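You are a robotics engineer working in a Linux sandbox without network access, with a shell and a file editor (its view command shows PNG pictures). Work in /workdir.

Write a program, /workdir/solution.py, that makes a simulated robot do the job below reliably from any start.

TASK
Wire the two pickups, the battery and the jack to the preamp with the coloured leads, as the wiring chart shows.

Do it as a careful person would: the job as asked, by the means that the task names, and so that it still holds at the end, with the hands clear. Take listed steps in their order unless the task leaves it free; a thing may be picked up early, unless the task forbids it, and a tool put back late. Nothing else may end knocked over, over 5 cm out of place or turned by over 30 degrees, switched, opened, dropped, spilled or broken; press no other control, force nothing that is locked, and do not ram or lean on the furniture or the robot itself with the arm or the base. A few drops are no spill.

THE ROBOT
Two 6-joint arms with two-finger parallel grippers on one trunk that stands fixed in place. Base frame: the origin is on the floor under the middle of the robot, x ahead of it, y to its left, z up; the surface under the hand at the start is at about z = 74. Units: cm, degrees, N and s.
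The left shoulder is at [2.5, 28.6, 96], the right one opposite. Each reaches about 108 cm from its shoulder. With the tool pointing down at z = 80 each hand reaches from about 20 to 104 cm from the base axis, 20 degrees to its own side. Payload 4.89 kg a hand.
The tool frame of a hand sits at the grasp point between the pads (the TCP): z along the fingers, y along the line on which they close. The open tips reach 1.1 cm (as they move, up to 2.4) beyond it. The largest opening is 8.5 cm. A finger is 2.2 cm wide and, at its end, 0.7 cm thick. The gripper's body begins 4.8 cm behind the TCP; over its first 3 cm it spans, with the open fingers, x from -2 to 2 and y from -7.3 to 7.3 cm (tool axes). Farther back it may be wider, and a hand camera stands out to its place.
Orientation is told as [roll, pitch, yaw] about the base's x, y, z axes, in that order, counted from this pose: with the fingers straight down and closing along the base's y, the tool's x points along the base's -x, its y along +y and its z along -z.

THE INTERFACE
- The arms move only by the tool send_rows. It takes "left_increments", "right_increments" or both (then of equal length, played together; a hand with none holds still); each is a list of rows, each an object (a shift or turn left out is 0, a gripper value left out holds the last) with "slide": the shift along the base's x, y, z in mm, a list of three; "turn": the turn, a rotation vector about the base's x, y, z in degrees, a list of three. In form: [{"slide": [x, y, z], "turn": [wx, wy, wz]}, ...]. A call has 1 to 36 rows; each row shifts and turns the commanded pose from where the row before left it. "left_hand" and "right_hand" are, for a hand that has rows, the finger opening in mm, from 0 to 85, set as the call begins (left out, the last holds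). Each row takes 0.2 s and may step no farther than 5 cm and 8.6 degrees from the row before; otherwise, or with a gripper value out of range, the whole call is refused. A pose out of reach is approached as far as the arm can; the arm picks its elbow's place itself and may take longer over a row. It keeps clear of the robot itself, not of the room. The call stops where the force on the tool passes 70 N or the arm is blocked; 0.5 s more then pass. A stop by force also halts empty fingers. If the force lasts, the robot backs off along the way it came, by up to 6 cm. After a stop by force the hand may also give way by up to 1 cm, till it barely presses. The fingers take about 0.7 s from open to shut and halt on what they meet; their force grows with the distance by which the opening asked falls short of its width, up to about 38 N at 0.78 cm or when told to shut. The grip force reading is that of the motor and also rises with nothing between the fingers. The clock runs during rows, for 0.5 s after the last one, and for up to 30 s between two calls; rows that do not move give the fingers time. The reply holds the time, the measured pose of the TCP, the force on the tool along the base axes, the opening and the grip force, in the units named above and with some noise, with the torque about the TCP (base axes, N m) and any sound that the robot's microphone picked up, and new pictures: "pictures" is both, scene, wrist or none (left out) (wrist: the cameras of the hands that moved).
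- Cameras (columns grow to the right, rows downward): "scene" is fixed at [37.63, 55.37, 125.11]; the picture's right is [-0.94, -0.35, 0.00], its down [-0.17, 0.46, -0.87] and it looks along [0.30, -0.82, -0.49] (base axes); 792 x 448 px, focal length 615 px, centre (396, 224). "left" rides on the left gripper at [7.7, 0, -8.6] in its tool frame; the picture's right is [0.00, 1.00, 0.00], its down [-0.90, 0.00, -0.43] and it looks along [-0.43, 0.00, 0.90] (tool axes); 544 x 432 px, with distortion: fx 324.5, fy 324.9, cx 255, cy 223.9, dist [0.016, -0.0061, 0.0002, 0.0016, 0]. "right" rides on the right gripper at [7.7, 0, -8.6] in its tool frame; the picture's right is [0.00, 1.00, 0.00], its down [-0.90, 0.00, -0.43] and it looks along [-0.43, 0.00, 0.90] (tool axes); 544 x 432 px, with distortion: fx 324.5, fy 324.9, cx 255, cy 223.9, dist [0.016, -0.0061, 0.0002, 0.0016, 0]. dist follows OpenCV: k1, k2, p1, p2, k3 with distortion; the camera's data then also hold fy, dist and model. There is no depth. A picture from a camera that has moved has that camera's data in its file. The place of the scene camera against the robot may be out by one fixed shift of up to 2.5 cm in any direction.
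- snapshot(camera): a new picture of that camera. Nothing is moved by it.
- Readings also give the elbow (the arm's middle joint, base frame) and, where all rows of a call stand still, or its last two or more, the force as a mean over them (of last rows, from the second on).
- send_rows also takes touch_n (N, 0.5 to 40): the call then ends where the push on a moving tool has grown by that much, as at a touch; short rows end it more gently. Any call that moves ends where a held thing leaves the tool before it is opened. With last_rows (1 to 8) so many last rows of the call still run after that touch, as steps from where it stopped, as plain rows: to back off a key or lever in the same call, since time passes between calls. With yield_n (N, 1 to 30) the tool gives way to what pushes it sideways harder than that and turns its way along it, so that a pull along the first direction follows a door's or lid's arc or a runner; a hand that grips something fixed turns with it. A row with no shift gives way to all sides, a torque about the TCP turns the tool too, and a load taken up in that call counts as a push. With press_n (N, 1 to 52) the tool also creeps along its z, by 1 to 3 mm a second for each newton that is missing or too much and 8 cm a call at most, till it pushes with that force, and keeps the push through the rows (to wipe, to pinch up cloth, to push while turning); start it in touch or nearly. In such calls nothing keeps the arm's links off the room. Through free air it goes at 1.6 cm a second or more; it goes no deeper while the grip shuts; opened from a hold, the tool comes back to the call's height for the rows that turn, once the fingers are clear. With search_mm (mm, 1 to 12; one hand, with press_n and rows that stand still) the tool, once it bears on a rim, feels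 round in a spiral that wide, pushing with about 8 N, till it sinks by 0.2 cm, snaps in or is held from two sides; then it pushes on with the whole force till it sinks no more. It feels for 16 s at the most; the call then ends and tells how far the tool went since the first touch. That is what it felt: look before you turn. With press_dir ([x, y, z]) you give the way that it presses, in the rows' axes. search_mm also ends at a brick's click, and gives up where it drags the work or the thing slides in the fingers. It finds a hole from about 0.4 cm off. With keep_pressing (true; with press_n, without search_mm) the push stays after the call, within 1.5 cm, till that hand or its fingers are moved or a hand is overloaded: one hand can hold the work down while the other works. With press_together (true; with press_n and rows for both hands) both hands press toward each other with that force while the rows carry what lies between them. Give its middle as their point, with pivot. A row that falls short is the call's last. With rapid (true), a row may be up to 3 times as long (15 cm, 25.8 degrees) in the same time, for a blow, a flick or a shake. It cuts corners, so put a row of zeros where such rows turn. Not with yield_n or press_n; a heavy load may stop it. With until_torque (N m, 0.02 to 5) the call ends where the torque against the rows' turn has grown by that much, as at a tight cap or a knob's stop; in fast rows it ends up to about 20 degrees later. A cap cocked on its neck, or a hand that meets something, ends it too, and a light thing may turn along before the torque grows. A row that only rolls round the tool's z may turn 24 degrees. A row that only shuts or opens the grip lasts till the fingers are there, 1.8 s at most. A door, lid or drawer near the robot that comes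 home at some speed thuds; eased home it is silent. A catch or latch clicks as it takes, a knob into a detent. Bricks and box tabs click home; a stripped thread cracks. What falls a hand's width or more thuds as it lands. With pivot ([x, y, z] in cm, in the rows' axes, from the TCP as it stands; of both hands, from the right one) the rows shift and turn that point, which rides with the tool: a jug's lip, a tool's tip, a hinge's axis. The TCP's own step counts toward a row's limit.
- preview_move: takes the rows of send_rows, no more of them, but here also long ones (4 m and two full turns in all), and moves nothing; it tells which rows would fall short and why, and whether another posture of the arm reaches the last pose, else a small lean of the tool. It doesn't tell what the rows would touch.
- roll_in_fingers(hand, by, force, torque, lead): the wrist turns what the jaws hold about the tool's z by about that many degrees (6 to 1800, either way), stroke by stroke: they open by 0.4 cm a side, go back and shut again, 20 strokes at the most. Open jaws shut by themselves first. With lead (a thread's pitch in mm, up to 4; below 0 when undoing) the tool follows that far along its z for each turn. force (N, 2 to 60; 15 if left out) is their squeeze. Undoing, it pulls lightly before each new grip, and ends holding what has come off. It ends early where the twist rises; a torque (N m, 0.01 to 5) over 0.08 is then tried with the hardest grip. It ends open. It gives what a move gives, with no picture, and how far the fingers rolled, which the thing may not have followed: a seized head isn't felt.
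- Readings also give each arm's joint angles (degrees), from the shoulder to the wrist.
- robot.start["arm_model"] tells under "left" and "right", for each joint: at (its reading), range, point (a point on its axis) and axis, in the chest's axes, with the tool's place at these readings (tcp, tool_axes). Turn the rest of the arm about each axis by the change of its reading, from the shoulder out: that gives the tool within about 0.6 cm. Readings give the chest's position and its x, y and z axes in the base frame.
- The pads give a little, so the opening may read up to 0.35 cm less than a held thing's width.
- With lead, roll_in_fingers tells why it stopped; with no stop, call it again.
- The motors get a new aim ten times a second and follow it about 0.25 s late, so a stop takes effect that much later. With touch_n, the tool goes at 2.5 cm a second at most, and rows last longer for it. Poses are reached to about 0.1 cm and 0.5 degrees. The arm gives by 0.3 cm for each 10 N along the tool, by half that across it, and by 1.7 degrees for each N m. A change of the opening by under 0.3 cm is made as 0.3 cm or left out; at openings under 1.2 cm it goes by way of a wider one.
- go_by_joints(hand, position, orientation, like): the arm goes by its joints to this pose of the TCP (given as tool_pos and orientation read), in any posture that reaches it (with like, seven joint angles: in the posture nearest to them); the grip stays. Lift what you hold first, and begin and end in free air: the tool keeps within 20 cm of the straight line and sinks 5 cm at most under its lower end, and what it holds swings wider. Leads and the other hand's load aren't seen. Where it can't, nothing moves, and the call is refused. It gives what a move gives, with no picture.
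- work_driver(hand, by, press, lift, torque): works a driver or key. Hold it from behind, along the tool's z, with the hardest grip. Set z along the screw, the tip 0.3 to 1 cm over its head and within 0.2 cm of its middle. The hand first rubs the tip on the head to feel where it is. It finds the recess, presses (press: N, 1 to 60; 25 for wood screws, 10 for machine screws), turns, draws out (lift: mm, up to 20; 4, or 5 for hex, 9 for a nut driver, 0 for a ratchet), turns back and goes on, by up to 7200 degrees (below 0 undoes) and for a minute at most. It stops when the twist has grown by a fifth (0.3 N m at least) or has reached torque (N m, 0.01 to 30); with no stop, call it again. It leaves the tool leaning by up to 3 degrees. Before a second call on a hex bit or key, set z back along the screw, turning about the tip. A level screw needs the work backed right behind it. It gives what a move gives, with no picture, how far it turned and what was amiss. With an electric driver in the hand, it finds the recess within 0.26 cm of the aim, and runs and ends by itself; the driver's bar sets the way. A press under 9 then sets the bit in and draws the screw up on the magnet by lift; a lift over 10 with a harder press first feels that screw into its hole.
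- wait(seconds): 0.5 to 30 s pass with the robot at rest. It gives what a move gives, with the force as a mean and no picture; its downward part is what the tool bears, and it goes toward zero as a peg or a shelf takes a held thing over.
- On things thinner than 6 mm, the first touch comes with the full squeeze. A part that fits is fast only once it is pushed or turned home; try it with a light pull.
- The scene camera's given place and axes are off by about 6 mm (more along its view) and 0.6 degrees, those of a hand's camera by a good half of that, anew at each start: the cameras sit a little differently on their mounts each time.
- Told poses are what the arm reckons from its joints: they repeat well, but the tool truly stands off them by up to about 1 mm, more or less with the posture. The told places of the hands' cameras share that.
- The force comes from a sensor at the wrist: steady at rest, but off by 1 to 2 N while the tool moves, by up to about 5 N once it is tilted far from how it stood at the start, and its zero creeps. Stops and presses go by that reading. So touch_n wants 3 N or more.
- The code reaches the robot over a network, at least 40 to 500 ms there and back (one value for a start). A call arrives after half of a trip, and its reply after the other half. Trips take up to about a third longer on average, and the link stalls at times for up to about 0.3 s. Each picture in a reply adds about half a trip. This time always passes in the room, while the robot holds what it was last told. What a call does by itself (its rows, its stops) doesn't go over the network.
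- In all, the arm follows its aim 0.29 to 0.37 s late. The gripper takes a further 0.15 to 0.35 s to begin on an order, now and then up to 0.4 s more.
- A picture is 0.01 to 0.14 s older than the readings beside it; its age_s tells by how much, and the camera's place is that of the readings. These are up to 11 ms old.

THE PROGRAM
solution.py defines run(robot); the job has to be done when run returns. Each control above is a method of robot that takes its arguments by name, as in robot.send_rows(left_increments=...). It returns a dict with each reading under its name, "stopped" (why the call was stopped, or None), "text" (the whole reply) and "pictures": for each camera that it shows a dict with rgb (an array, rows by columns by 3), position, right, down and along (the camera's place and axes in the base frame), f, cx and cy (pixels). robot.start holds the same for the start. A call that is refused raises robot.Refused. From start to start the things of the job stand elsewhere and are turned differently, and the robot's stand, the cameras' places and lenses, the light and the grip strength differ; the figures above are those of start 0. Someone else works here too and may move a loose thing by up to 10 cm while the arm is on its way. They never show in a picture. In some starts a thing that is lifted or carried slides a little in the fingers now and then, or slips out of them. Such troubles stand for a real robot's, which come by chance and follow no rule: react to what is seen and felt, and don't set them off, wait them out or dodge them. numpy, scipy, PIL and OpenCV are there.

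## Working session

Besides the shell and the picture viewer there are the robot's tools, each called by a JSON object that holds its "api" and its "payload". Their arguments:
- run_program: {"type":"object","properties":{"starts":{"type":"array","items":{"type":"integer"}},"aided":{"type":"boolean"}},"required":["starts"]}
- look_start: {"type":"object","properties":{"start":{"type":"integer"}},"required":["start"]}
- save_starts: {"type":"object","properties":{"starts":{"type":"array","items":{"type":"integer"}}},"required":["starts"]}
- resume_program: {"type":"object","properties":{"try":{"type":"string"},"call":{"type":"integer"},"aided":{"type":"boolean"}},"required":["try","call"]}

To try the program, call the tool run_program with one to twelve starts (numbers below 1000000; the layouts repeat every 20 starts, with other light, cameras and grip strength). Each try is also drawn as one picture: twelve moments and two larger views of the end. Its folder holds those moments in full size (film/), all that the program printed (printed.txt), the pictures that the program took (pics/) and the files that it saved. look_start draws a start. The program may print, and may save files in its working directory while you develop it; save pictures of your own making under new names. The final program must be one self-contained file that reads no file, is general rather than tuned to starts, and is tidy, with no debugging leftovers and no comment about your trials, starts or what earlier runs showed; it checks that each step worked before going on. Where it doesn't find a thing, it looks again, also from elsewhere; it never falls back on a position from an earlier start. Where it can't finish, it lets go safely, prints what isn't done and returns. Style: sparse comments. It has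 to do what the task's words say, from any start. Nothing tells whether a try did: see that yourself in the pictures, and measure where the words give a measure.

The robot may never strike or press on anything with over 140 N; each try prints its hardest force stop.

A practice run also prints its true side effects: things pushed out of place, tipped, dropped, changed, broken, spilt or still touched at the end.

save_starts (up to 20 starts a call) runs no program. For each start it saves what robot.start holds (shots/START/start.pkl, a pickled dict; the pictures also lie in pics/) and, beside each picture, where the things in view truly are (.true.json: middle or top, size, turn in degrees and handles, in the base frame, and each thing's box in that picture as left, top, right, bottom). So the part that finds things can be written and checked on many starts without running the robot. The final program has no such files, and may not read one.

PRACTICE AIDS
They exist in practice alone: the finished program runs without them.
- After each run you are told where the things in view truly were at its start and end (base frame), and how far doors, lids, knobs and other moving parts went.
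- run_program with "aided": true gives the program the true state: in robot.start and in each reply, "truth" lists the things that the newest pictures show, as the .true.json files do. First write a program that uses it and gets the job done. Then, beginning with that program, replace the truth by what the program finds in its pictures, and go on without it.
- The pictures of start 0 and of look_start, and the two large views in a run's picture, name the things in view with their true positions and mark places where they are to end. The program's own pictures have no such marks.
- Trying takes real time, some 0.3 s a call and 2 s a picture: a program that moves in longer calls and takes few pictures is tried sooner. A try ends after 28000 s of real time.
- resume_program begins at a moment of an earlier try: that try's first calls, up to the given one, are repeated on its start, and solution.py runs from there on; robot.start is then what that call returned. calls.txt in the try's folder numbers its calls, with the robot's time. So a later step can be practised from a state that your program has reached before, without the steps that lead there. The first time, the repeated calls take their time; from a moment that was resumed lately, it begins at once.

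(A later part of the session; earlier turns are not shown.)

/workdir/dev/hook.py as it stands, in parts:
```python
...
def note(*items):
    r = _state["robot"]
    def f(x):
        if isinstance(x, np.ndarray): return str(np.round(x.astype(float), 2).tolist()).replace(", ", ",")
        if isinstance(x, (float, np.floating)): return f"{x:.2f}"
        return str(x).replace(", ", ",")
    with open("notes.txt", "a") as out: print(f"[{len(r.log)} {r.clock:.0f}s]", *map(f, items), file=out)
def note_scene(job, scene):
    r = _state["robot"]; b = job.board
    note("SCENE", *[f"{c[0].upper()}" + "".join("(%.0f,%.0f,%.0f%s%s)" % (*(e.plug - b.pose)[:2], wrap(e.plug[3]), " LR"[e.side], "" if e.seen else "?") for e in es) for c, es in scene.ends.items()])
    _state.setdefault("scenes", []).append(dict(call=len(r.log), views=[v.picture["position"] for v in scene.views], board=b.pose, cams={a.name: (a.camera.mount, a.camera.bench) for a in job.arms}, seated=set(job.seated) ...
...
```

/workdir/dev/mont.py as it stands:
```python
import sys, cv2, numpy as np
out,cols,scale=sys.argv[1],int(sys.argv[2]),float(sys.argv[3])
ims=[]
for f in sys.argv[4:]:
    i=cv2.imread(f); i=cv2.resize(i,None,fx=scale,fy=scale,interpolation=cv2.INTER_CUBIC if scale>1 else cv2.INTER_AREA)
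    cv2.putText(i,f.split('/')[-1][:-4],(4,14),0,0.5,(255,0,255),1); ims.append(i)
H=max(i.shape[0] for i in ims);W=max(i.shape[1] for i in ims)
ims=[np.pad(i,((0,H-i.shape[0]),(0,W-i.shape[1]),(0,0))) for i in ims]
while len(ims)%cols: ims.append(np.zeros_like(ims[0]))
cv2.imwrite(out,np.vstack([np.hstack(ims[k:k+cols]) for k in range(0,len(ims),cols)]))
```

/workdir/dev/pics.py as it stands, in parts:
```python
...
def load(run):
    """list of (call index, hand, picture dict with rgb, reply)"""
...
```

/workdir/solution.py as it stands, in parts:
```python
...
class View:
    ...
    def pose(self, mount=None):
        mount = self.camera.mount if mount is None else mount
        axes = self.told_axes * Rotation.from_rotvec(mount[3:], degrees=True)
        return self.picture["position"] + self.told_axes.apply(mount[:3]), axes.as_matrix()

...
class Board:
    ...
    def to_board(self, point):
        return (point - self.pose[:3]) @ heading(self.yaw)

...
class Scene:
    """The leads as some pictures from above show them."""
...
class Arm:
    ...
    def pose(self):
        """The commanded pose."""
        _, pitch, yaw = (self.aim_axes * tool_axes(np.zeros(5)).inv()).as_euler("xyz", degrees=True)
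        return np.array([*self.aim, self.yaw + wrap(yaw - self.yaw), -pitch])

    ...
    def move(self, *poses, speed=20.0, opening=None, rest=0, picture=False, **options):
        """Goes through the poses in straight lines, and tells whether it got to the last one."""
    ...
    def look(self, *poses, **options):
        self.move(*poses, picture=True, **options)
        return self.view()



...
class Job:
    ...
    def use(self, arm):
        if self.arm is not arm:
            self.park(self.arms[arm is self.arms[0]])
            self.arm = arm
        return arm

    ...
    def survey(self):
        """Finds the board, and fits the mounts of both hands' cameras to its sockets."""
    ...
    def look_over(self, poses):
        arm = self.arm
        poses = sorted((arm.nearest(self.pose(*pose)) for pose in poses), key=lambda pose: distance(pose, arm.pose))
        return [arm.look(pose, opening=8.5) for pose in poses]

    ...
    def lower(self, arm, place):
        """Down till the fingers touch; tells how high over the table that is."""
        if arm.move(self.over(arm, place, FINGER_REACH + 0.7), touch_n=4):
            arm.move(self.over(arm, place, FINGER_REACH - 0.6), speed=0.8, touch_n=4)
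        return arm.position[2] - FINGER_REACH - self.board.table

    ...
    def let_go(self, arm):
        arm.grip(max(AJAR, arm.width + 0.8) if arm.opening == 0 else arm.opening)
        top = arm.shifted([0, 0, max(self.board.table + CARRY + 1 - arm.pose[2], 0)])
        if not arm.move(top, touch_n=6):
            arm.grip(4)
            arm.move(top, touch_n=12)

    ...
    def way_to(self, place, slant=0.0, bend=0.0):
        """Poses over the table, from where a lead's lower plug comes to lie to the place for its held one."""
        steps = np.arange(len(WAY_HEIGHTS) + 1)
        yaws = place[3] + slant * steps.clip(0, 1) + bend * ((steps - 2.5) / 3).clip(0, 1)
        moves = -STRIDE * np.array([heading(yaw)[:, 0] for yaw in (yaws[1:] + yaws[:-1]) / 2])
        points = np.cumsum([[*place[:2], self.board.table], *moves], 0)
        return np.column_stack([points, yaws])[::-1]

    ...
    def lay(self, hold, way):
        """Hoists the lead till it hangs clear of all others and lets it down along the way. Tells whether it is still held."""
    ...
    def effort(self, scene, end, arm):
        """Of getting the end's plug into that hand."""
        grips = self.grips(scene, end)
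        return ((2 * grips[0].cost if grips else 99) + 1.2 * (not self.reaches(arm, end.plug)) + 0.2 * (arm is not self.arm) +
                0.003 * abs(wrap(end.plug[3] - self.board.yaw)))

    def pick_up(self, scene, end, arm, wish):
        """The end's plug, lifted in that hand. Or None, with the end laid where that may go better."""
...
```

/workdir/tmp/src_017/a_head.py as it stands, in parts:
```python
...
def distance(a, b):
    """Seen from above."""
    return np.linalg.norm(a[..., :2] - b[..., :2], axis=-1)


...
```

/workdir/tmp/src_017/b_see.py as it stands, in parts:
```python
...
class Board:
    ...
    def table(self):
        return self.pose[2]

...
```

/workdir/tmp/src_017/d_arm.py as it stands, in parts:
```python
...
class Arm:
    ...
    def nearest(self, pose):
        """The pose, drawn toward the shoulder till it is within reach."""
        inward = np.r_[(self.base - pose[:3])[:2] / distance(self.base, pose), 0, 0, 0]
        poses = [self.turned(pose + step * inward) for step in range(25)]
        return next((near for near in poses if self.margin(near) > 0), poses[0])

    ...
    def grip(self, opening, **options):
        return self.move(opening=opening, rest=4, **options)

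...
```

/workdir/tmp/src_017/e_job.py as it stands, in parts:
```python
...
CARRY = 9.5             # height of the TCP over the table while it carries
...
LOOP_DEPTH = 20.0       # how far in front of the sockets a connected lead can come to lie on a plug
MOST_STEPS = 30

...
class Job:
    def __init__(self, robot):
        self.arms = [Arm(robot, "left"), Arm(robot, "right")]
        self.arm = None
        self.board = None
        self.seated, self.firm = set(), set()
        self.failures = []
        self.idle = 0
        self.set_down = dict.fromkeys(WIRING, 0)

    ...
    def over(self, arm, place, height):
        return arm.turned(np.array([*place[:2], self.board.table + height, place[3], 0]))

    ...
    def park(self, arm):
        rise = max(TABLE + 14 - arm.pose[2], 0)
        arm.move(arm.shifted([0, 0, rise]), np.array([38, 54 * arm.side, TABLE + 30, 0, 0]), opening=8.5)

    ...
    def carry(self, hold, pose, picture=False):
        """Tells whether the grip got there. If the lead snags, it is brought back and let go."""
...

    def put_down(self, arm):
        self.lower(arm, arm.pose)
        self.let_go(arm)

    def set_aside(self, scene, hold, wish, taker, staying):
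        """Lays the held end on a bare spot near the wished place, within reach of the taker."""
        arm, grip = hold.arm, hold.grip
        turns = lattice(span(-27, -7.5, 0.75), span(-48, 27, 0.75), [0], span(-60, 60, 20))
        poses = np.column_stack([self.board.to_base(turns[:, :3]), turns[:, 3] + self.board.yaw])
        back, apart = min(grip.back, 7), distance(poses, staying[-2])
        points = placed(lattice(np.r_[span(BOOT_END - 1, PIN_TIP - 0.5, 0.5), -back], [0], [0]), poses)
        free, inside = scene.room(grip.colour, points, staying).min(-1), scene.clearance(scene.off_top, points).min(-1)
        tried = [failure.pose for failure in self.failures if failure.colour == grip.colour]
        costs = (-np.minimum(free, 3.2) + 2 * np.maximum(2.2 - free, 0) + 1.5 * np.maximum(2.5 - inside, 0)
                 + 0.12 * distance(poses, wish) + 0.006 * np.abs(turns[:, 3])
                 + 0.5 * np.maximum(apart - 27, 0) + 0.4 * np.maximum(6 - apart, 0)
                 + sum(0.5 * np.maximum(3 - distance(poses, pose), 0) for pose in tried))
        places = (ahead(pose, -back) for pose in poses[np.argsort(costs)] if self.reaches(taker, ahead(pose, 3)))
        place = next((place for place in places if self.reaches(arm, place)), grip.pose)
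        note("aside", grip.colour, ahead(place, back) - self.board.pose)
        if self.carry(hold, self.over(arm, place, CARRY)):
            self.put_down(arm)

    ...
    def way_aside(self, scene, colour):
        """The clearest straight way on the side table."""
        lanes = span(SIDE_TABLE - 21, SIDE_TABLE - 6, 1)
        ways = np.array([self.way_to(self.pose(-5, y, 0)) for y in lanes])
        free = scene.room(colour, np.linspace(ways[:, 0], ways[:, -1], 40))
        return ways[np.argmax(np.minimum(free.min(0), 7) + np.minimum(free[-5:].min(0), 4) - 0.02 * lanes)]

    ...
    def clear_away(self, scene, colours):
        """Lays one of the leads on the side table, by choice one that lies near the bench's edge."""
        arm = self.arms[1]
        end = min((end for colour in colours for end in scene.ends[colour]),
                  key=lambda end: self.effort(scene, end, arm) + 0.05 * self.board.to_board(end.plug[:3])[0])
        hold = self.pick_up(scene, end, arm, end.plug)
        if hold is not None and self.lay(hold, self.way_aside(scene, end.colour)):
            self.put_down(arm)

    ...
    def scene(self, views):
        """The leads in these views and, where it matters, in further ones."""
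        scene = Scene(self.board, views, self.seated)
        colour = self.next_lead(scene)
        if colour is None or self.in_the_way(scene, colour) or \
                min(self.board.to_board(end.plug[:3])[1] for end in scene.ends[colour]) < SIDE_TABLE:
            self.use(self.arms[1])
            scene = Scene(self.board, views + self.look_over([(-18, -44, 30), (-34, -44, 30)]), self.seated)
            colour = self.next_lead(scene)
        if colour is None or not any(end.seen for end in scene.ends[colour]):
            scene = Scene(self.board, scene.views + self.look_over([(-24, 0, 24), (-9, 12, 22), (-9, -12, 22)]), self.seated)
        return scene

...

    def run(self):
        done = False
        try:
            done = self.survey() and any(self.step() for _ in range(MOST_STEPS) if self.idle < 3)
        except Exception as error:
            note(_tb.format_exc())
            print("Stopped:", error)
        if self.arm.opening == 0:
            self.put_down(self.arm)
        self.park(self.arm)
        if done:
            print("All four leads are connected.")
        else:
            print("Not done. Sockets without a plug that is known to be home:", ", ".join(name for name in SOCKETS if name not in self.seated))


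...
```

```bash
cd /workdir && cat dev/exp_lift.py; cat dev/held.py; cat dev/lanes.py; cat dev/scenes.py; ls runs | tail -20
```

```text
def _run(robot):
    J = Job(robot); J.survey(); b = J.board
    right = J.arms[1]
    def shot(tag):
        p = robot.snapshot(camera="scene")["pictures"]["scene"]["rgb"]
        cv2.imwrite(f"x_{tag}.png", p[..., ::-1])
    for k, (colour, lane) in enumerate((("red", -54), ("green", -45), ("blue", -36))):
        J.use(right)
        views = J.look_over([(-21, 14, 34), (-21, -13, 34)])
        scene = Scene(b, views, set()); note_scene(J, scene)
        grips = sorted((g for e in scene.ends[colour] for g in J.grips(scene, e) if g.on_plug and J.reaches(right, g.pose)), key=lambda g: g.cost)
        hold = J.take(grips, [right])
        if hold is None or not J.lift(hold): continue
        mid = b.to_board(np.mean([e.cord[10, :3] for e in scene.ends[colour]], 0))
        top = right.nearest(J.over(right, np.r_[b.to_base([-15, mid[1], 0]), hold.grip.pose[3]], 43))
        right.move((right.pose + top) / 2, speed=6, rest=3); shot(f"{k}a")
        v = right.look(top, speed=6, rest=6); shot(f"{k}b"); note("hang", right.force, right.width)
        cv2.imwrite(f"x_{k}h.png", v.picture["rgb"][..., ::-1])
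        right.move(J.pose(-40, lane, 43), speed=10, rest=6); shot(f"{k}c")
        right.move(J.pose(-40, lane, 36), J.pose(-26, lane, 22), speed=6, rest=2); shot(f"{k}d")
        right.move(J.pose(-6, lane, 3.5), speed=6)
        note("height", J.lower(right, right.pose))
        J.let_go(right)
        v = right.look(J.pose(-26, -45, 34), opening=8.5); shot(f"{k}e")
        cv2.imwrite(f"x_{k}v.png", v.picture["rgb"][..., ::-1])
    views = J.look_over([(-21, 14, 34), (-21, -13, 34)])
    note_scene(J, Scene(b, views, set()))
import pickle, sys, numpy as np
from scipy.spatial.transform import Rotation as R
L=pickle.load(open(sys.argv[1]+'/log.pkl','rb'))
prev=None
for i,(n,k,r) in enumerate(L):
    for h in ('left','right'):
        if h in r['pictures'] and r.get('truth') and f'{h}_gripper_width' in r and 0.6<r[f'{h}_gripper_width']<1.3:
            p=np.array(r[f'{h}_tool_pos']);o=r[f'{h}_orientation'];M=R.from_euler('xyz',o,degrees=True)
            T=[t for t in r['truth'] if 'plug' in t['name']]
            if not T: continue
            t=min(T,key=lambda t:np.linalg.norm(np.array(t['centre'])-p-[0,0,-2]))
            d=M.inv().apply(np.array(t['centre'])-p)
            print(i+1,h[0],t['name'][:3],'rel',d.round(2),'tilt',t.get('tilt'),'dyaw',round((t['yaw']+90-o[2]+90)%180-90),'z',p[2].round(1),'w',r[f'{h}_gripper_width'],'gf',r[f'{h}_grip_force'],'snap' if 'snap' in r['text'] else '')
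import pickle, sys, numpy as np
for run in sys.argv[1:]:
    L=pickle.load(open(run+'/log.pkl','rb'));B=pickle.load(open(run+'/scenes.pkl','rb'))[0]['board'];seen={}
    for i,(n,k,r) in enumerate(L):
        for t in r.get('truth') or []:
            c=np.array(t['centre'])-B[:3]
            if 'plug' in t['name'] and c[1]<-30 and c[2]<1.2:
                key=(t['name'][:3],round(c[0]/3),round(c[1]/3));v=(round(c[0]),round(c[1]),round(c[2],1),t.get('tilt'))
                if key not in seen: seen[key]=v
    print(run[-7:],*[f"{k[0]}{v}".replace('np.float64','').replace(' ','') for k,v in seen.items()])
"""dev/scenes.py RUN[,RUN] [first last]: rectified overviews with the found ends"""
from replay import *
a,b=(int(sys.argv[2]),int(sys.argv[3])) if len(sys.argv)>2 else (0,20)
ims=[]
for run in sys.argv[1].split(','):
  S=pickle.load(open(run+'/scenes.pkl','rb'));P=load(run)
  for k,s in list(enumerate(S))[a:b]:
    B=Board(s['board']);vs,_=views_of(s,P);sc=4.6
    G=B.to_base(grid(span(-48,4,1/sc)[::-1],span(-62,38,1/sc)[::-1],[.25])[:,:,0])
    w=np.array([(v.sample(v.clear,G)>.99)/(1+distance(G,v.pose()[0]+[14,0,0])) for v in vs]).argmax(0)
    im=np.take_along_axis(np.array([v.sample(v.rgb,G) for v in vs]),w[None,...,None],0)[0].clip(0,255).astype(np.uint8)[...,::-1].copy()
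    for c,es in s['ends'].items():
        for plug,cord,seen in es:
            q=B.to_board(plug[:3]);cv2.circle(im,(int((38-q[1])*sc),int((4-q[0])*sc)),12,(255,255,255) if seen else (255,0,255),1)
    cv2.putText(im,f"{run.split('start')[1]} / {k}: call {s['call']}",(4,im.shape[0]-5),0,.5,(255,0,255));ims.append(im)
while len(ims)%4: ims.append(ims[0]*0)
cv2.imwrite('tmp/m.png',np.vstack([np.hstack(ims[k:k+4]) for k in range(0,len(ims),4)]))
014_start56
014_start59
015_start60
015_start61
015_start62
015_start66
015_start67
015_start72
015_start73
015_start78
016_start1
016_start12
016_start13
016_start7
017_start41
017_start47
017_start49
017_start50
017_start52
017_start53
```

```bash
cd /workdir && cat > dev/exp_lane.py <<'EOF'
def _run(robot):
    J = Job(robot); J.survey(); b = J.board
    right = J.arms[1]
    rng = np.random.default_rng(int(abs(robot.start["left_tool_pos"][0]) * 100))
    shifts = rng.permutation([-3, 0, 3, 6])
    for k, (colour, lane) in enumerate(zip(("yellow", "blue", "red", "green"), (-55, -48, -41, -34))):
        J.use(right)
        views = J.look_over([(-21, 14, 34), (-21, -13, 34)])
        scene = Scene(b, views, set()); note_scene(J, scene)
        end = min(scene.ends[colour], key=lambda e: J.effort(scene, e, right))
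        hold = J.pick_up(scene, end, right, end.plug)
        if hold is None: continue
        s = shifts[k]
        way = J.way_to(J.pose(-8, lane, 0))
        J.lay(hold, way)
        right.move(J.pose(-8 + s, lane, 3.4), speed=6)
        note("height", J.lower(right, right.pose))
        J.let_go(right)
        v = right.look(J.pose(-10 + s, lane + 6, 12, 90, 25), opening=8.5)
        cv2.imwrite(f"x_{k}a.png", v.picture["rgb"][..., ::-1])
        v = right.look(J.pose(-26, -45, 34), opening=8.5)
        cv2.imwrite(f"x_{k}v.png", v.picture["rgb"][..., ::-1])
        print("RES", s, colour, [(b.to_board(np.array(t["centre"])).round(1).tolist(), t.get("tilt")) for t in right.reply["truth"] if "plug" in t["name"] and colour in t["name"]])
EOF
cat src/[a-z]_*.py dev/hook.py dev/exp_lane.py > solution.py && python3 -m py_compile solution.py; python3 - <<'EOF'
import pickle
L=pickle.load(open('/workdir/runs/017_start41/log.pkl','rb'))
for n,k,r in L[40:80]:
    T=[t for t in r.get('truth') or [] if 'plug' in t['name']]
    if T: print(T[0]); break
EOF
```

```text
{'name': 'green plug', 'centre': [55.6, -11.5, 74.6], 'size': [1.0, 1.0, 5.0], 'yaw': -109.0, 'tilt': 87, 'foot_top_z': [73.9, 75.2]}
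```

{"api": "run_program", "payload": {"starts": [43,44,48,51], "aided": true}}

```text
start 43: the program ran to its end; ended at 369 s after 98 calls; force stops 0; side effects: none; picture: runs/018_start43/film.png
truly, at the start (base frame, cm): green lead middle [58.9, -13.8, 74.2]; green plug middle [69.6, -10.6, 74.5], turned -86.0 degrees; green plug middle [70.0, -15.4, 74.5], turned -86.0 degrees; red lead middle [63.5, 2.7, 74.2]; red plug middle [74.5, 0.6, 74.5], turned -113.0 degrees; red plug middle [72.6, -3.8, 74.5], turned -113.0 degrees; yellow lead middle [57.1, 20.5, 74.2]; yellow plug middle [68.3, 20.5, 74.5], turned -102.0 degrees; yellow plug middle [67.3, 15.8, 74.5], turned -102.0 degrees; blue lead middle [57.8, 10.6, 74.2]; blue plug middle [69.0, 10.9, 74.5], turned -100.0 degrees; blue plug middle [68.1, 6.2, 74.5], turned -103.0 degrees; knurled ring nut middle [67.4, 38.5, 75.8], turned 90.0 degrees; knurled ring nut middle [71.8, 38.5, 75.8], turned 90.0 degrees; brass washer middle [67.4, 44.1, 75.7], turned 90.0 degrees; knurled ring nut middle [76.2, 38.5, 75.8], turned 90.0 degrees
truly, at the end (base frame, cm): green lead middle [57.4, -30.2, 74.3]; green plug middle [76.9, -28.9, 74.7], turned -90.0 degrees; red lead middle [60.6, -34.6, 74.3]; red plug middle [79.9, -36.1, 74.6], turned -90.0 degrees; red plug middle [41.0, -35.8, 74.5], turned 93.0 degrees; yellow lead middle [56.0, -52.5, 74.3]; yellow plug middle [37.6, -50.1, 74.5], turned 83.0 degrees; yellow plug middle [74.1, -49.9, 74.6], turned -90.0 degrees; blue lead middle [54.6, -39.4, 74.3]; blue plug middle [71.1, -43.3, 74.6], turned -86.0 degrees; blue plug middle [37.5, -42.7, 74.5], turned 95.0 degrees; brass base plate middle [63.3, -61.5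, 76.6], turned -90.0 degrees; alnico bar middle [70.8, -61.5, 75.8], turned -90.0 degrees
RES 0 yellow [([-43.7, -55.1, 0.5], 90), ([-7.2, -54.8, 0.6], 82)]
RES -3 blue [([-10.2, -48.3, 0.6], 85), ([-43.8, -47.7, 0.5], 90)]
RES 6 red [([-1.4, -41.0, 0.6], 82), ([-40.3, -40.8, 0.5], 90)]
RES 3 green [([-43.4, -33.8, 0.5], 90), ([-4.4, -33.8, 0.7], 81)]
98 calls 40 pictures 4 scenes

start 44: the program ran to its end; ended at 328 s after 93 calls; force stops 0; side effects: none; picture: runs/018_start44/film.png
truly, at the start (base frame, cm): green lead middle [58.6, -9.3, 74.2]; green plug middle [69.8, -10.1, 74.5], turned -106.0 degrees; green plug middle [68.5, -14.7, 74.5], turned -106.0 degrees; red lead middle [60.8, 1.9, 74.2]; red plug middle [71.8, 3.9, 74.5], turned -92.0 degrees; red plug middle [71.6, -0.9, 74.5], turned -92.0 degrees; yellow lead middle [64.3, 19.7, 74.2]; yellow plug middle [75.2, 22.2, 74.5], turned -89.0 degrees; yellow plug middle [75.3, 17.4, 74.5], turned -89.0 degrees; blue lead middle [60.3, 10.8, 74.2]; blue plug middle [71.2, 13.4, 74.5], turned -89.0 degrees; blue plug middle [71.3, 8.6, 74.5], turned -89.0 degrees; knurled ring nut middle [67.4, 38.5, 75.8], turned 90.0 degrees; knurled ring nut middle [71.8, 38.5, 75.8], turned 90.0 degrees; brass washer middle [67.4, 44.1, 75.7], turned 90.0 degrees
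truly, at the end (base frame, cm): green lead middle [54.3, -25.4, 74.3]; green plug middle [71.0, -29.2, 74.6], turned -94.0 degrees; green plug middle [37.3, -28.7, 74.5], turned 89.0 degrees; red lead middle [60.4, -34.7, 74.3]; red plug middle [79.7, -36.0, 74.7], turned -90.0 degrees; red plug middle [40.9, -35.9, 74.5], turned 91.0 degrees; yellow lead middle [59.5, 21.8, 74.2]; yellow plug middle [72.3, 21.9, 74.5], turned -95.0 degrees; yellow plug middle [67.9, 17.7, 74.5], turned -90.0 degrees; blue lead middle [57.5, -41.0, 74.3]; blue plug middle [76.9, -42.9, 74.6], turned -91.0 degrees; blue plug middle [38.0, -42.5, 74.5], turned 95.0 degrees; brass base plate middle [63.3, -61.5, 76.6], turned -90.0 degrees; alnico bar middle [70.8, -61.5, 75.8], turned -90.0 degrees
RES 3 blue [([-4.4, -47.9, 0.6], 83), ([-43.3, -47.6, 0.5], 90)]
RES 6 red [([-1.6, -41.0, 0.7], 82), ([-40.4, -41.0, 0.5], 90)]
RES -3 green [([-10.3, -34.3, 0.6], 82), ([-44.0, -33.8, 0.5], 90)]
93 calls 38 pictures 4 scenes

start 48: the program ran to its end; ended at 404 s after 98 calls; force stops 0; side effects: none; picture: runs/018_start48/film.png
truly, at the start (base frame, cm): green lead middle [60.5, -12.3, 74.2]; green plug middle [71.7, -12.6, 74.5], turned -104.0 degrees; green plug middle [70.6, -17.3, 74.5], turned -104.0 degrees; red lead middle [61.1, 0.3, 74.4]; red plug middle [72.1, -1.6, 74.5], turned -108.0 degrees; red plug middle [70.7, -5.1, 74.5], turned -108.0 degrees; yellow lead middle [60.7, 19.7, 74.2]; yellow plug middle [71.3, 16.4, 74.5], turned -120.0 degrees; yellow plug middle [68.9, 12.2, 74.5], turned -120.0 degrees; blue lead middle [64.1, 5.1, 74.2]; blue plug middle [74.9, 7.6, 74.5], turned -88.0 degrees; blue plug middle [75.1, 2.8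, 74.5], turned -94.0 degrees; knurled ring nut middle [67.4, 33.5, 75.8], turned 90.0 degrees; brass washer middle [67.4, 39.1, 75.7], turned 90.0 degrees; knurled ring nut middle [71.8, 33.5, 75.8], turned 90.0 degrees; brass washer middle [71.8, 39.1, 75.7], turned 90.0 degrees
truly, at the end (base frame, cm): green lead middle [55.6, -32.0, 74.3]; green plug middle [74.0, -34.2, 74.7], turned -90.0 degrees; green plug middle [37.0, -34.0, 74.5], turned 90.0 degrees; red lead middle [57.6, -39.5, 74.3]; red plug middle [76.9, -41.2, 74.7], turned -91.0 degrees; red plug middle [38.2, -40.9, 74.5], turned 93.0 degrees; yellow lead middle [54.3, -51.7, 74.3]; yellow plug middle [70.9, -55.4, 74.6], turned -90.0 degrees; yellow plug middle [37.2, -54.8, 74.5], turned 93.0 degrees; blue lead middle [60.4, -46.8, 74.3]; blue plug middle [79.9, -48.2, 74.6], turned -90.0 degrees; blue plug middle [40.7, -47.9, 74.5], turned 91.0 degrees; brass base plate middle [63.3, -66.5, 76.6], turned -90.0 degrees; alnico bar middle [70.8, -66.5, 75.8], turned -90.0 degrees
RES -3 yellow [([-10.7, -55.3, 0.6], 83), ([-44.4, -54.7, 0.5], 90)]
RES 6 blue [([-1.6, -48.2, 0.6], 82), ([-40.8, -47.8, 0.5], 90)]
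RES 3 red [([-4.6, -41.1, 0.7], 81), ([-43.3, -40.8, 0.5], 90)]
RES 0 green [([-7.5, -34.1, 0.7], 81), ([-44.5, -33.9, 0.5], 90)]
98 calls 40 pictures 4 scenes

start 51: the program ran to its end; ended at 370 s after 98 calls; force stops 0; side effects: none; picture: runs/018_start51/film.png
truly, at the start (base frame, cm): green lead middle [56.4, -18.6, 74.2]; green plug middle [67.5, -19.4, 74.5], turned -107.0 degrees; green plug middle [66.2, -24.0, 74.5], turned -107.0 degrees; red lead middle [53.3, -4.7, 74.2]; red plug middle [63.7, -4.8, 74.5], turned -103.0 degrees; red plug middle [64.0, -10.0, 74.5], turned -112.0 degrees; yellow lead middle [57.2, 18.8, 74.2]; yellow plug middle [68.2, 17.2, 74.5], turned -111.0 degrees; yellow plug middle [66.5, 12.7, 74.5], turned -111.0 degrees; blue lead middle [55.9, 3.3, 74.2]; blue plug middle [66.6, 7.3, 74.5], turned -80.0 degrees; blue plug middle [66.8, 2.7, 74.5], turned -83.0 degrees; knurled ring nut middle [62.4, 28.5, 75.8], turned 90.0 degrees; knurled ring nut middle [66.8, 28.5, 75.8], turned 90.0 degrees; knurled ring nut middle [71.2, 28.5, 75.8], turned 90.0 degrees; brass washer middle [62.4, 34.1, 75.7], turned 90.0 degrees
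truly, at the end (base frame, cm): green lead middle [49.6, -35.7, 74.3]; green plug middle [66.2, -39.5, 74.6], turned -92.0 degrees; red lead middle [50.9, -44.0, 74.3]; red plug middle [69.3, -46.2, 74.7], turned -90.0 degrees; red plug middle [32.4, -46.2, 74.5], turned 94.0 degrees; yellow lead middle [55.8, -58.7, 74.3]; yellow plug middle [75.1, -60.2, 74.6], turned -89.0 degrees; yellow plug middle [36.4, -60.0, 74.5], turned 91.0 degrees; blue lead middle [52.7, -51.6, 74.3]; blue plug middle [72.1, -53.2, 74.6], turned -91.0 degrees; blue plug middle [33.1, -53.1, 74.5], turned 94.0 degrees; brass base plate middle [58.3, -71.5, 76.6], turned -90.0 degrees; alnico bar middle [65.8, -71.5, 75.8], turned -90.0 degrees; control pot middle [65.9, 66.1, 75.6], turned -102.0 degrees
RES 6 yellow [([-1.6, -55.2, 0.6], 82), ([-40.3, -54.8, 0.5], 90)]
RES 3 blue [([-4.6, -48.2, 0.6], 82), ([-43.6, -47.9, 0.5], 90)]
RES 0 red [([-7.3, -41.2, 0.7], 81), ([-44.2, -41.0, 0.5], 90)]
RES -3 green [([-10.4, -34.5, 0.6], 82), ([-44.1, -33.8, 0.5], 90)]
98 calls 40 pictures 4 scenes
```

```bash
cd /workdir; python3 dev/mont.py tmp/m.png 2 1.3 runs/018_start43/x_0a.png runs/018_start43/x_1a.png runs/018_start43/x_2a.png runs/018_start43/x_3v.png
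```

```text
(no output)
```

View /workdir/tmp/m.png

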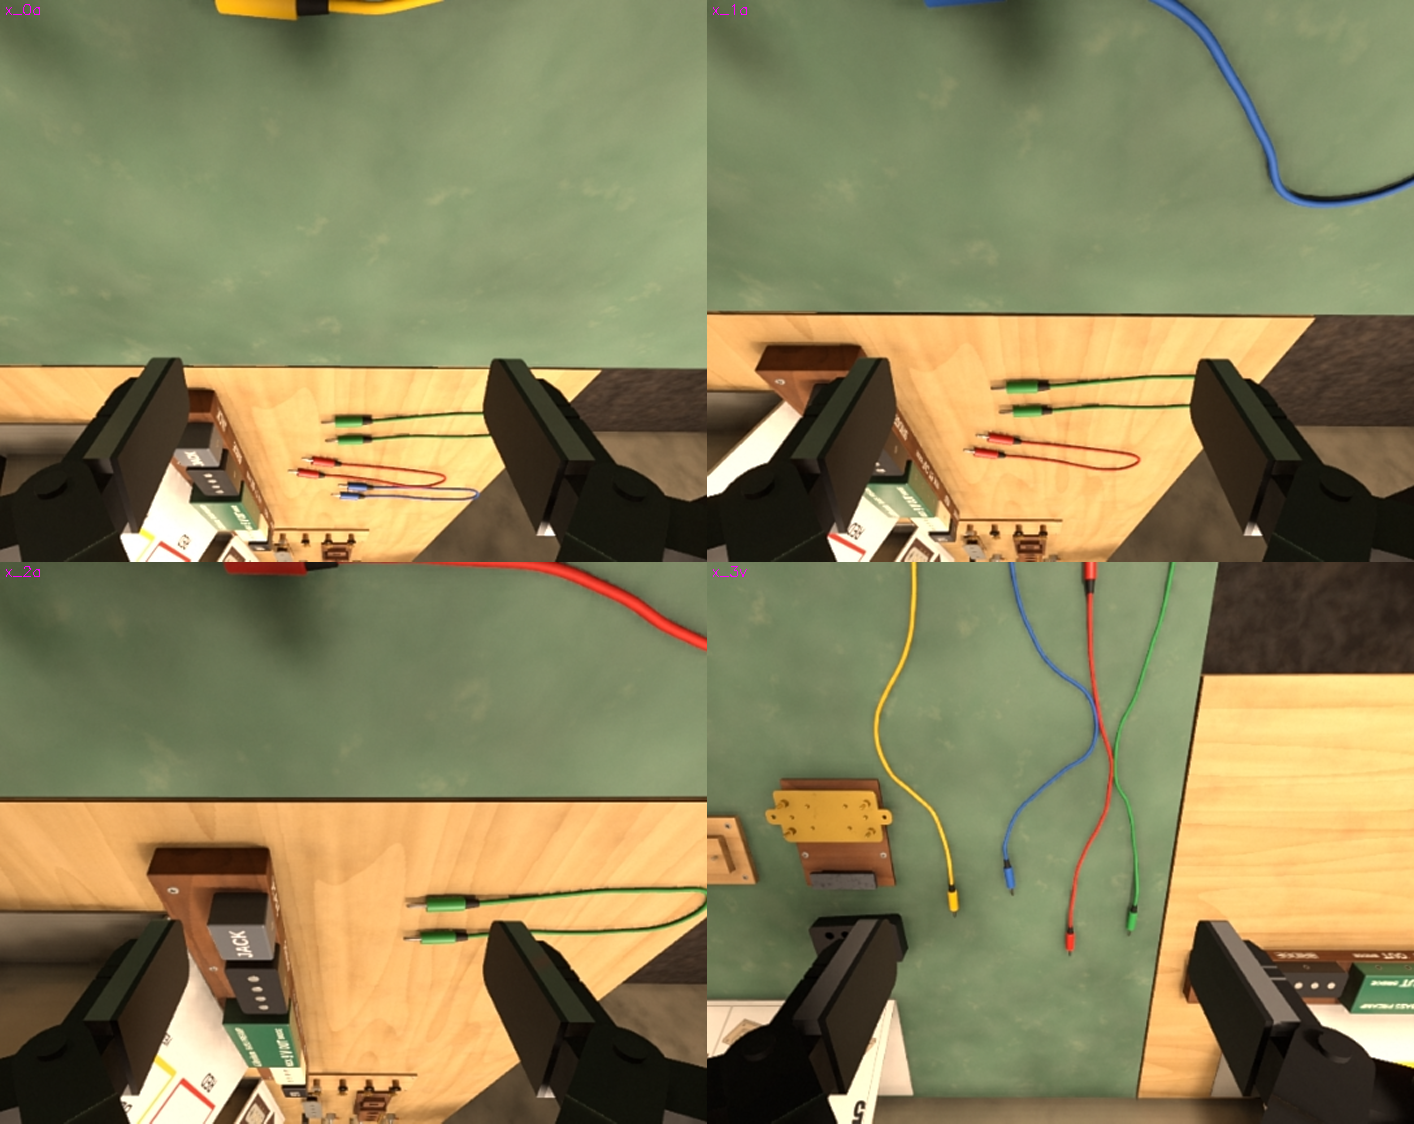

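```bash
cd /workdir && cat > dev/exp_lane.py <<'EOF'
def _run(robot):
    J = Job(robot); J.survey(); b = J.board
    right = J.arms[1]
    rng = np.random.default_rng(int(abs(robot.start["left_tool_pos"][0]) * 100))
    kinds = rng.permutation(["yaw30", "yaw60", "dip15", "dip28"])
    for k, (colour, lane) in enumerate(zip(("yellow", "blue", "red", "green"), (-55, -48, -41, -34))):
        J.use(right)
        views = J.look_over([(-21, 14, 34), (-21, -13, 34)])
        scene = Scene(b, views, set()); note_scene(J, scene)
        end = min(scene.ends[colour], key=lambda e: J.effort(scene, e, right))
        hold = J.pick_up(scene, end, right, end.plug)
        if hold is None: continue
        s = kinds[k]; a = float(s[3:])
        way = J.way_to(J.pose(-8, lane, 0))
        J.lay(hold, way)
        if s[:3] == "yaw":
            right.move(J.pose(-8, lane, 3.4, a), speed=6)
        else:
            right.move(J.pose(-8, lane, 4.6, 0, a), speed=6)
            right.move(J.pose(-8, lane, 1.91 * np.cos(np.radians(a)) + 2.0 * np.sin(np.radians(a)) + 0.55, 0, a), speed=2, touch_n=4, rest=3)
            right.move(J.pose(-8, lane, 3.1), speed=6)
        note("height", J.lower(right, right.pose))
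        J.let_go(right)
        v = right.look(J.pose(-8, lane - 5, 10, 90, 25), opening=8.5)
        cv2.imwrite(f"x_{k}a.png", v.picture["rgb"][..., ::-1])
        v = right.look(J.pose(-26, -45, 34), opening=8.5)
        cv2.imwrite(f"x_{k}v.png", v.picture["rgb"][..., ::-1])
        print("RES", s, colour, [(b.to_board(np.array(t["centre"])).round(1).tolist(), t.get("tilt")) for t in right.reply["truth"] if "plug" in t["name"] and colour in t["name"]])
EOF
cat src/[a-z]_*.py dev/hook.py dev/exp_lane.py > solution.py && python3 -m py_compile solution.py; grep -n "" runs/018_start44/notes.txt | sed -n 12,24p
```

```text
12:[17 49s] SCENE R(-10,-6,-2R)(-10,-1,-2L) G(-12,-15,-16L)(-13,-20,-15R) B(-10,8,1L)(-10,3,1R) Y(-6,12,0R)(-6,17,2L)
13:[20 64s] closer yellow 0.50 [-6.63,12.42,0.5,1.38] 0.08 0.00
14:[23 70s] lowered 0.00
15:[24 72s] gripped 1.00
16:[25 75s] aside yellow [-13.47,12.78,0.0,0.0]
17:[33 100s] SCENE R(-10,-6,-2R)(-10,-1,-2L) G(-12,-15,-16L)(-13,-20,-18R) B(-10,8,0L)(-10,3,0R) Y(-9,17,-5L)(-14,13,0R)
18:[35 108s] closer blue 0.50 [-10.8,8.29,0.5,2.63] 0.04 0.00
19:[38 114s] lowered 0.13
20:[39 115s] gripped 1.00
21:[40 119s] in hand -0.09 -0.03 0.00
22:[41 135s] lay blue [-46.36,-47.9,0.0,0.0] [-8.11,-47.98,0.0,0.0] 14.93 0.00
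23:[48 161s] height 0.09
24:[54 180s] SCENE R(-10,-6,-4R)(-10,-1,-2L) G(-12,-15,-16L)(-13,-20,-16R) B(-4,-48,4L)(-42,-43,177R?) Y(-14,13,0R)(-9,17,-5L)
```

{"api": "run_program", "payload": {"starts": [43,48,51], "aided": true}}

```text
start 43: the program ran to its end; ended at 375 s after 102 calls; force stops 0; side effects: none; picture: runs/019_start43/film.png
truly, at the start (base frame, cm): green lead middle [58.9, -13.8, 74.2]; green plug middle [69.6, -10.6, 74.5], turned -86.0 degrees; green plug middle [70.0, -15.4, 74.5], turned -86.0 degrees; red lead middle [63.5, 2.7, 74.2]; red plug middle [74.5, 0.6, 74.5], turned -113.0 degrees; red plug middle [72.6, -3.8, 74.5], turned -113.0 degrees; yellow lead middle [57.1, 20.5, 74.2]; yellow plug middle [68.3, 20.5, 74.5], turned -102.0 degrees; yellow plug middle [67.3, 15.8, 74.5], turned -102.0 degrees; blue lead middle [57.8, 10.6, 74.2]; blue plug middle [69.0, 10.9, 74.5], turned -100.0 degrees; blue plug middle [68.1, 6.2, 74.5], turned -103.0 degrees; knurled ring nut middle [67.4, 38.5, 75.8], turned 90.0 degrees; knurled ring nut middle [71.8, 38.5, 75.8], turned 90.0 degrees; brass washer middle [67.4, 44.1, 75.7], turned 90.0 degrees; knurled ring nut middle [76.2, 38.5, 75.8], turned 90.0 degrees
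truly, at the end (base frame, cm): green lead middle [55.6, -26.7, 74.3]; green plug middle [73.9, -29.1, 74.6], turned -91.0 degrees; red lead middle [55.3, -38.5, 74.4]; red plug middle [36.8, -35.9, 74.5], turned 85.0 degrees; red plug middle [73.8, -36.0, 74.5], turned -90.0 degrees; yellow lead middle [56.5, -49.3, 74.4]; yellow plug middle [73.7, -49.6, 74.5], turned -42.0 degrees; yellow plug middle [37.7, -49.4, 74.5], turned 94.0 degrees; blue lead middle [56.2, -41.5, 74.3]; blue plug middle [74.1, -43.0, 74.6], turned -65.0 degrees; blue plug middle [37.4, -42.8, 74.5], turned 95.0 degrees; brass base plate middle [63.3, -61.5, 76.6], turned -90.0 degrees; alnico bar middle [70.8, -61.5, 75.8], turned -90.0 degrees
RES yaw60 yellow [([-7.6, -54.5, 0.5], 90), ([-43.6, -54.4, 0.5], 90)]
RES yaw30 blue [([-7.2, -47.9, 0.6], 86), ([-43.9, -47.7, 0.5], 90)]
RES dip28 red [([-44.5, -40.9, 0.5], 90), ([-7.5, -40.9, 0.5], 90)]
RES dip15 green [([-7.4, -34.0, 0.6], 85), ([-44.2, -33.8, 0.5], 90)]
102 calls 40 pictures 4 scenes

start 48: the program ran to its end; ended at 410 s after 102 calls; force stops 0; side effects: none; picture: runs/019_start48/film.png
truly, at the start (base frame, cm): green lead middle [60.5, -12.3, 74.2]; green plug middle [71.7, -12.6, 74.5], turned -104.0 degrees; green plug middle [70.6, -17.3, 74.5], turned -104.0 degrees; red lead middle [61.1, 0.3, 74.4]; red plug middle [72.1, -1.6, 74.5], turned -108.0 degrees; red plug middle [70.7, -5.1, 74.5], turned -108.0 degrees; yellow lead middle [60.7, 19.7, 74.2]; yellow plug middle [71.3, 16.4, 74.5], turned -120.0 degrees; yellow plug middle [68.9, 12.2, 74.5], turned -120.0 degrees; blue lead middle [64.1, 5.1, 74.2]; blue plug middle [74.9, 7.6, 74.5], turned -88.0 degrees; blue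 plug middle [75.1, 2.8, 74.5], turned -94.0 degrees; knurled ring nut middle [67.4, 33.5, 75.8], turned 90.0 degrees; brass washer middle [67.4, 39.1, 75.7], turned 90.0 degrees; knurled ring nut middle [71.8, 33.5, 75.8], turned 90.0 degrees; brass washer middle [71.8, 39.1, 75.7], turned 90.0 degrees
truly, at the end (base frame, cm): green lead middle [56.3, -33.9, 74.5]; green plug middle [73.8, -33.7, 74.5], turned -43.0 degrees; green plug middle [37.0, -33.8, 74.5], turned 92.0 degrees; red lead middle [55.6, -43.3, 74.5]; red plug middle [37.0, -40.9, 74.5], turned 85.0 degrees; red plug middle [74.1, -40.7, 74.6], turned -90.0 degrees; yellow lead middle [56.1, -53.6, 74.4]; yellow plug middle [74.0, -55.1, 74.6], turned -67.0 degrees; yellow plug middle [37.3, -54.8, 74.5], turned 97.0 degrees; blue lead middle [55.6, -45.2, 74.2]; blue plug middle [73.9, -48.0, 74.5], turned -90.0 degrees; blue plug middle [37.1, -47.6, 74.5], turned 94.0 degrees; brass base plate middle [63.3, -66.5, 76.6], turned -90.0 degrees; alnico bar middle [70.8, -66.5, 75.8], turned -90.0 degrees
RES yaw30 yellow [([-7.5, -55.0, 0.6], 86), ([-44.2, -54.7, 0.5], 90)]
RES dip28 blue [([-7.6, -47.9, 0.5], 90), ([-44.4, -47.5, 0.5], 90)]
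RES dip15 red [([-44.5, -40.8, 0.5], 90), ([-7.4, -40.6, 0.6], 86)]
RES yaw60 green [([-7.7, -33.6, 0.5], 89), ([-44.5, -33.7, 0.5], 90)]
102 calls 40 pictures 4 scenes

start 51: the program ran to its end; ended at 374 s after 102 calls; force stops 0; side effects: none; picture: runs/019_start51/film.png
truly, at the start (base frame, cm): green lead middle [56.4, -18.6, 74.2]; green plug middle [67.5, -19.4, 74.5], turned -107.0 degrees; green plug middle [66.2, -24.0, 74.5], turned -107.0 degrees; red lead middle [53.3, -4.7, 74.2]; red plug middle [63.7, -4.8, 74.5], turned -103.0 degrees; red plug middle [64.0, -10.0, 74.5], turned -112.0 degrees; yellow lead middle [57.2, 18.8, 74.2]; yellow plug middle [68.2, 17.2, 74.5], turned -111.0 degrees; yellow plug middle [66.5, 12.7, 74.5], turned -111.0 degrees; blue lead middle [55.9, 3.3, 74.2]; blue plug middle [66.6, 7.3, 74.5], turned -80.0 degrees; blue plug middle [66.8, 2.7, 74.5], turned -83.0 degrees; knurled ring nut middle [62.4, 28.5, 75.8], turned 90.0 degrees; knurled ring nut middle [66.8, 28.5, 75.8], turned 90.0 degrees; knurled ring nut middle [71.2, 28.5, 75.8], turned 90.0 degrees; brass washer middle [62.4, 34.1, 75.7], turned 90.0 degrees
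truly, at the end (base frame, cm): green lead middle [50.9, -42.8, 74.5]; green plug middle [68.9, -38.7, 74.7], turned -70.0 degrees; red lead middle [51.6, -45.9, 74.3]; red plug middle [69.0, -45.7, 74.6], turned -46.0 degrees; red plug middle [32.6, -46.2, 74.5], turned 93.0 degrees; yellow lead middle [51.1, -57.2, 74.2]; yellow plug middle [69.2, -60.1, 74.5], turned -90.0 degrees; yellow plug middle [32.9, -60.0, 74.5], turned 99.0 degrees; blue lead middle [51.0, -50.9, 74.3]; blue plug middle [69.2, -53.3, 74.6], turned -89.0 degrees; blue plug middle [32.7, -53.2, 74.5], turned 93.0 degrees; brass base plate middle [58.3, -71.5, 76.6], turned -90.0 degrees; alnico bar middle [65.8, -71.5, 75.8], turned -90.0 degrees; control pot middle [65.9, 66.1, 75.6], turned -102.0 degrees
RES dip28 yellow [([-7.5, -55.1, 0.5], 90), ([-43.8, -54.8, 0.5], 90)]
RES dip15 blue [([-7.5, -48.3, 0.6], 85), ([-44.0, -48.0, 0.5], 90)]
RES yaw60 red [([-7.7, -40.8, 0.5], 90), ([-44.1, -41.1, 0.5], 90)]
RES yaw30 green [([-43.9, -33.9, 0.5], 90), ([-7.7, -33.7, 0.7], 81)]
102 calls 40 pictures 4 scenes
```

```bash
cd /workdir
python3 - <<'EOF'
p='src/e_job.py'; s=open(p).read()
s=s.replace('''    def put_down(self, arm):
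        self.lower(arm, arm.pose)
        self.let_go(arm)
''','''    def put_down(self, hold):
        """A cord keeps the bend in which it hung from its plug, and would tip it: it is first bent back against the table."""
        arm = hold.arm
        place = arm.pose
        if hold.grip.on_plug and arm.move(self.over(arm, place, 4.6) + [0, 0, 0, 0, 28], speed=8):
            arm.move(self.over(arm, place, 3.2) + [0, 0, 0, 0, 28], speed=2, touch_n=4, rest=3)
            arm.move(self.over(arm, place, 3.5))
        self.lower(arm, place)
        self.let_go(arm)
''')
s=s.replace('''        if self.carry(hold, self.over(arm, place, CARRY)):
            self.put_down(arm)''','''        if self.carry(hold, self.over(arm, place, CARRY)):
            self.put_down(hold)''')
s=s.replace('''self.way_aside(scene, end.colour)):
            self.put_down(arm)''','''self.way_aside(scene, end.colour)):
            self.put_down(hold)''')
s=s.replace("0.5 * np.maximum(apart - 27, 0)","0.5 * np.maximum(apart - max(27, distance(wish, staying[-2])), 0)")
s=s.replace("np.linspace(ways[:, 0], ways[:, -1], 40)","np.linspace(ways[:, 1], ways[:, -1], 36)")
s=s.replace("(-34, -44, 30)]","(-36, -44, 30)]")
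s=s.replace("MOST_STEPS = 30","MOST_STEPS = 40")
s=s.replace('''        if self.arm.opening == 0:
            self.put_down(self.arm)
        self.park(self.arm)
        if done:
''','''        self.withdraw()
        if done:
''')
s=s.replace('''    def run(self):
        done = False
''','''    def withdraw(self):
        arm = self.arm
        if arm.opening == 0:
            self.lower(arm, arm.pose)
            self.let_go(arm)
        if self.board is not None:
            arm.move(self.over(arm, arm.pose, 14), arm.nearest(self.pose(-14, 0, 30)), opening=8.5)

    def run(self):
        done = False
''')
s=s.replace("        self.arm = None\n        self.board = None","        self.arm = None\n        self.board = None")
open(p,'w').write(s)
EOF
./build.sh
```

```text
1229 solution.py
```

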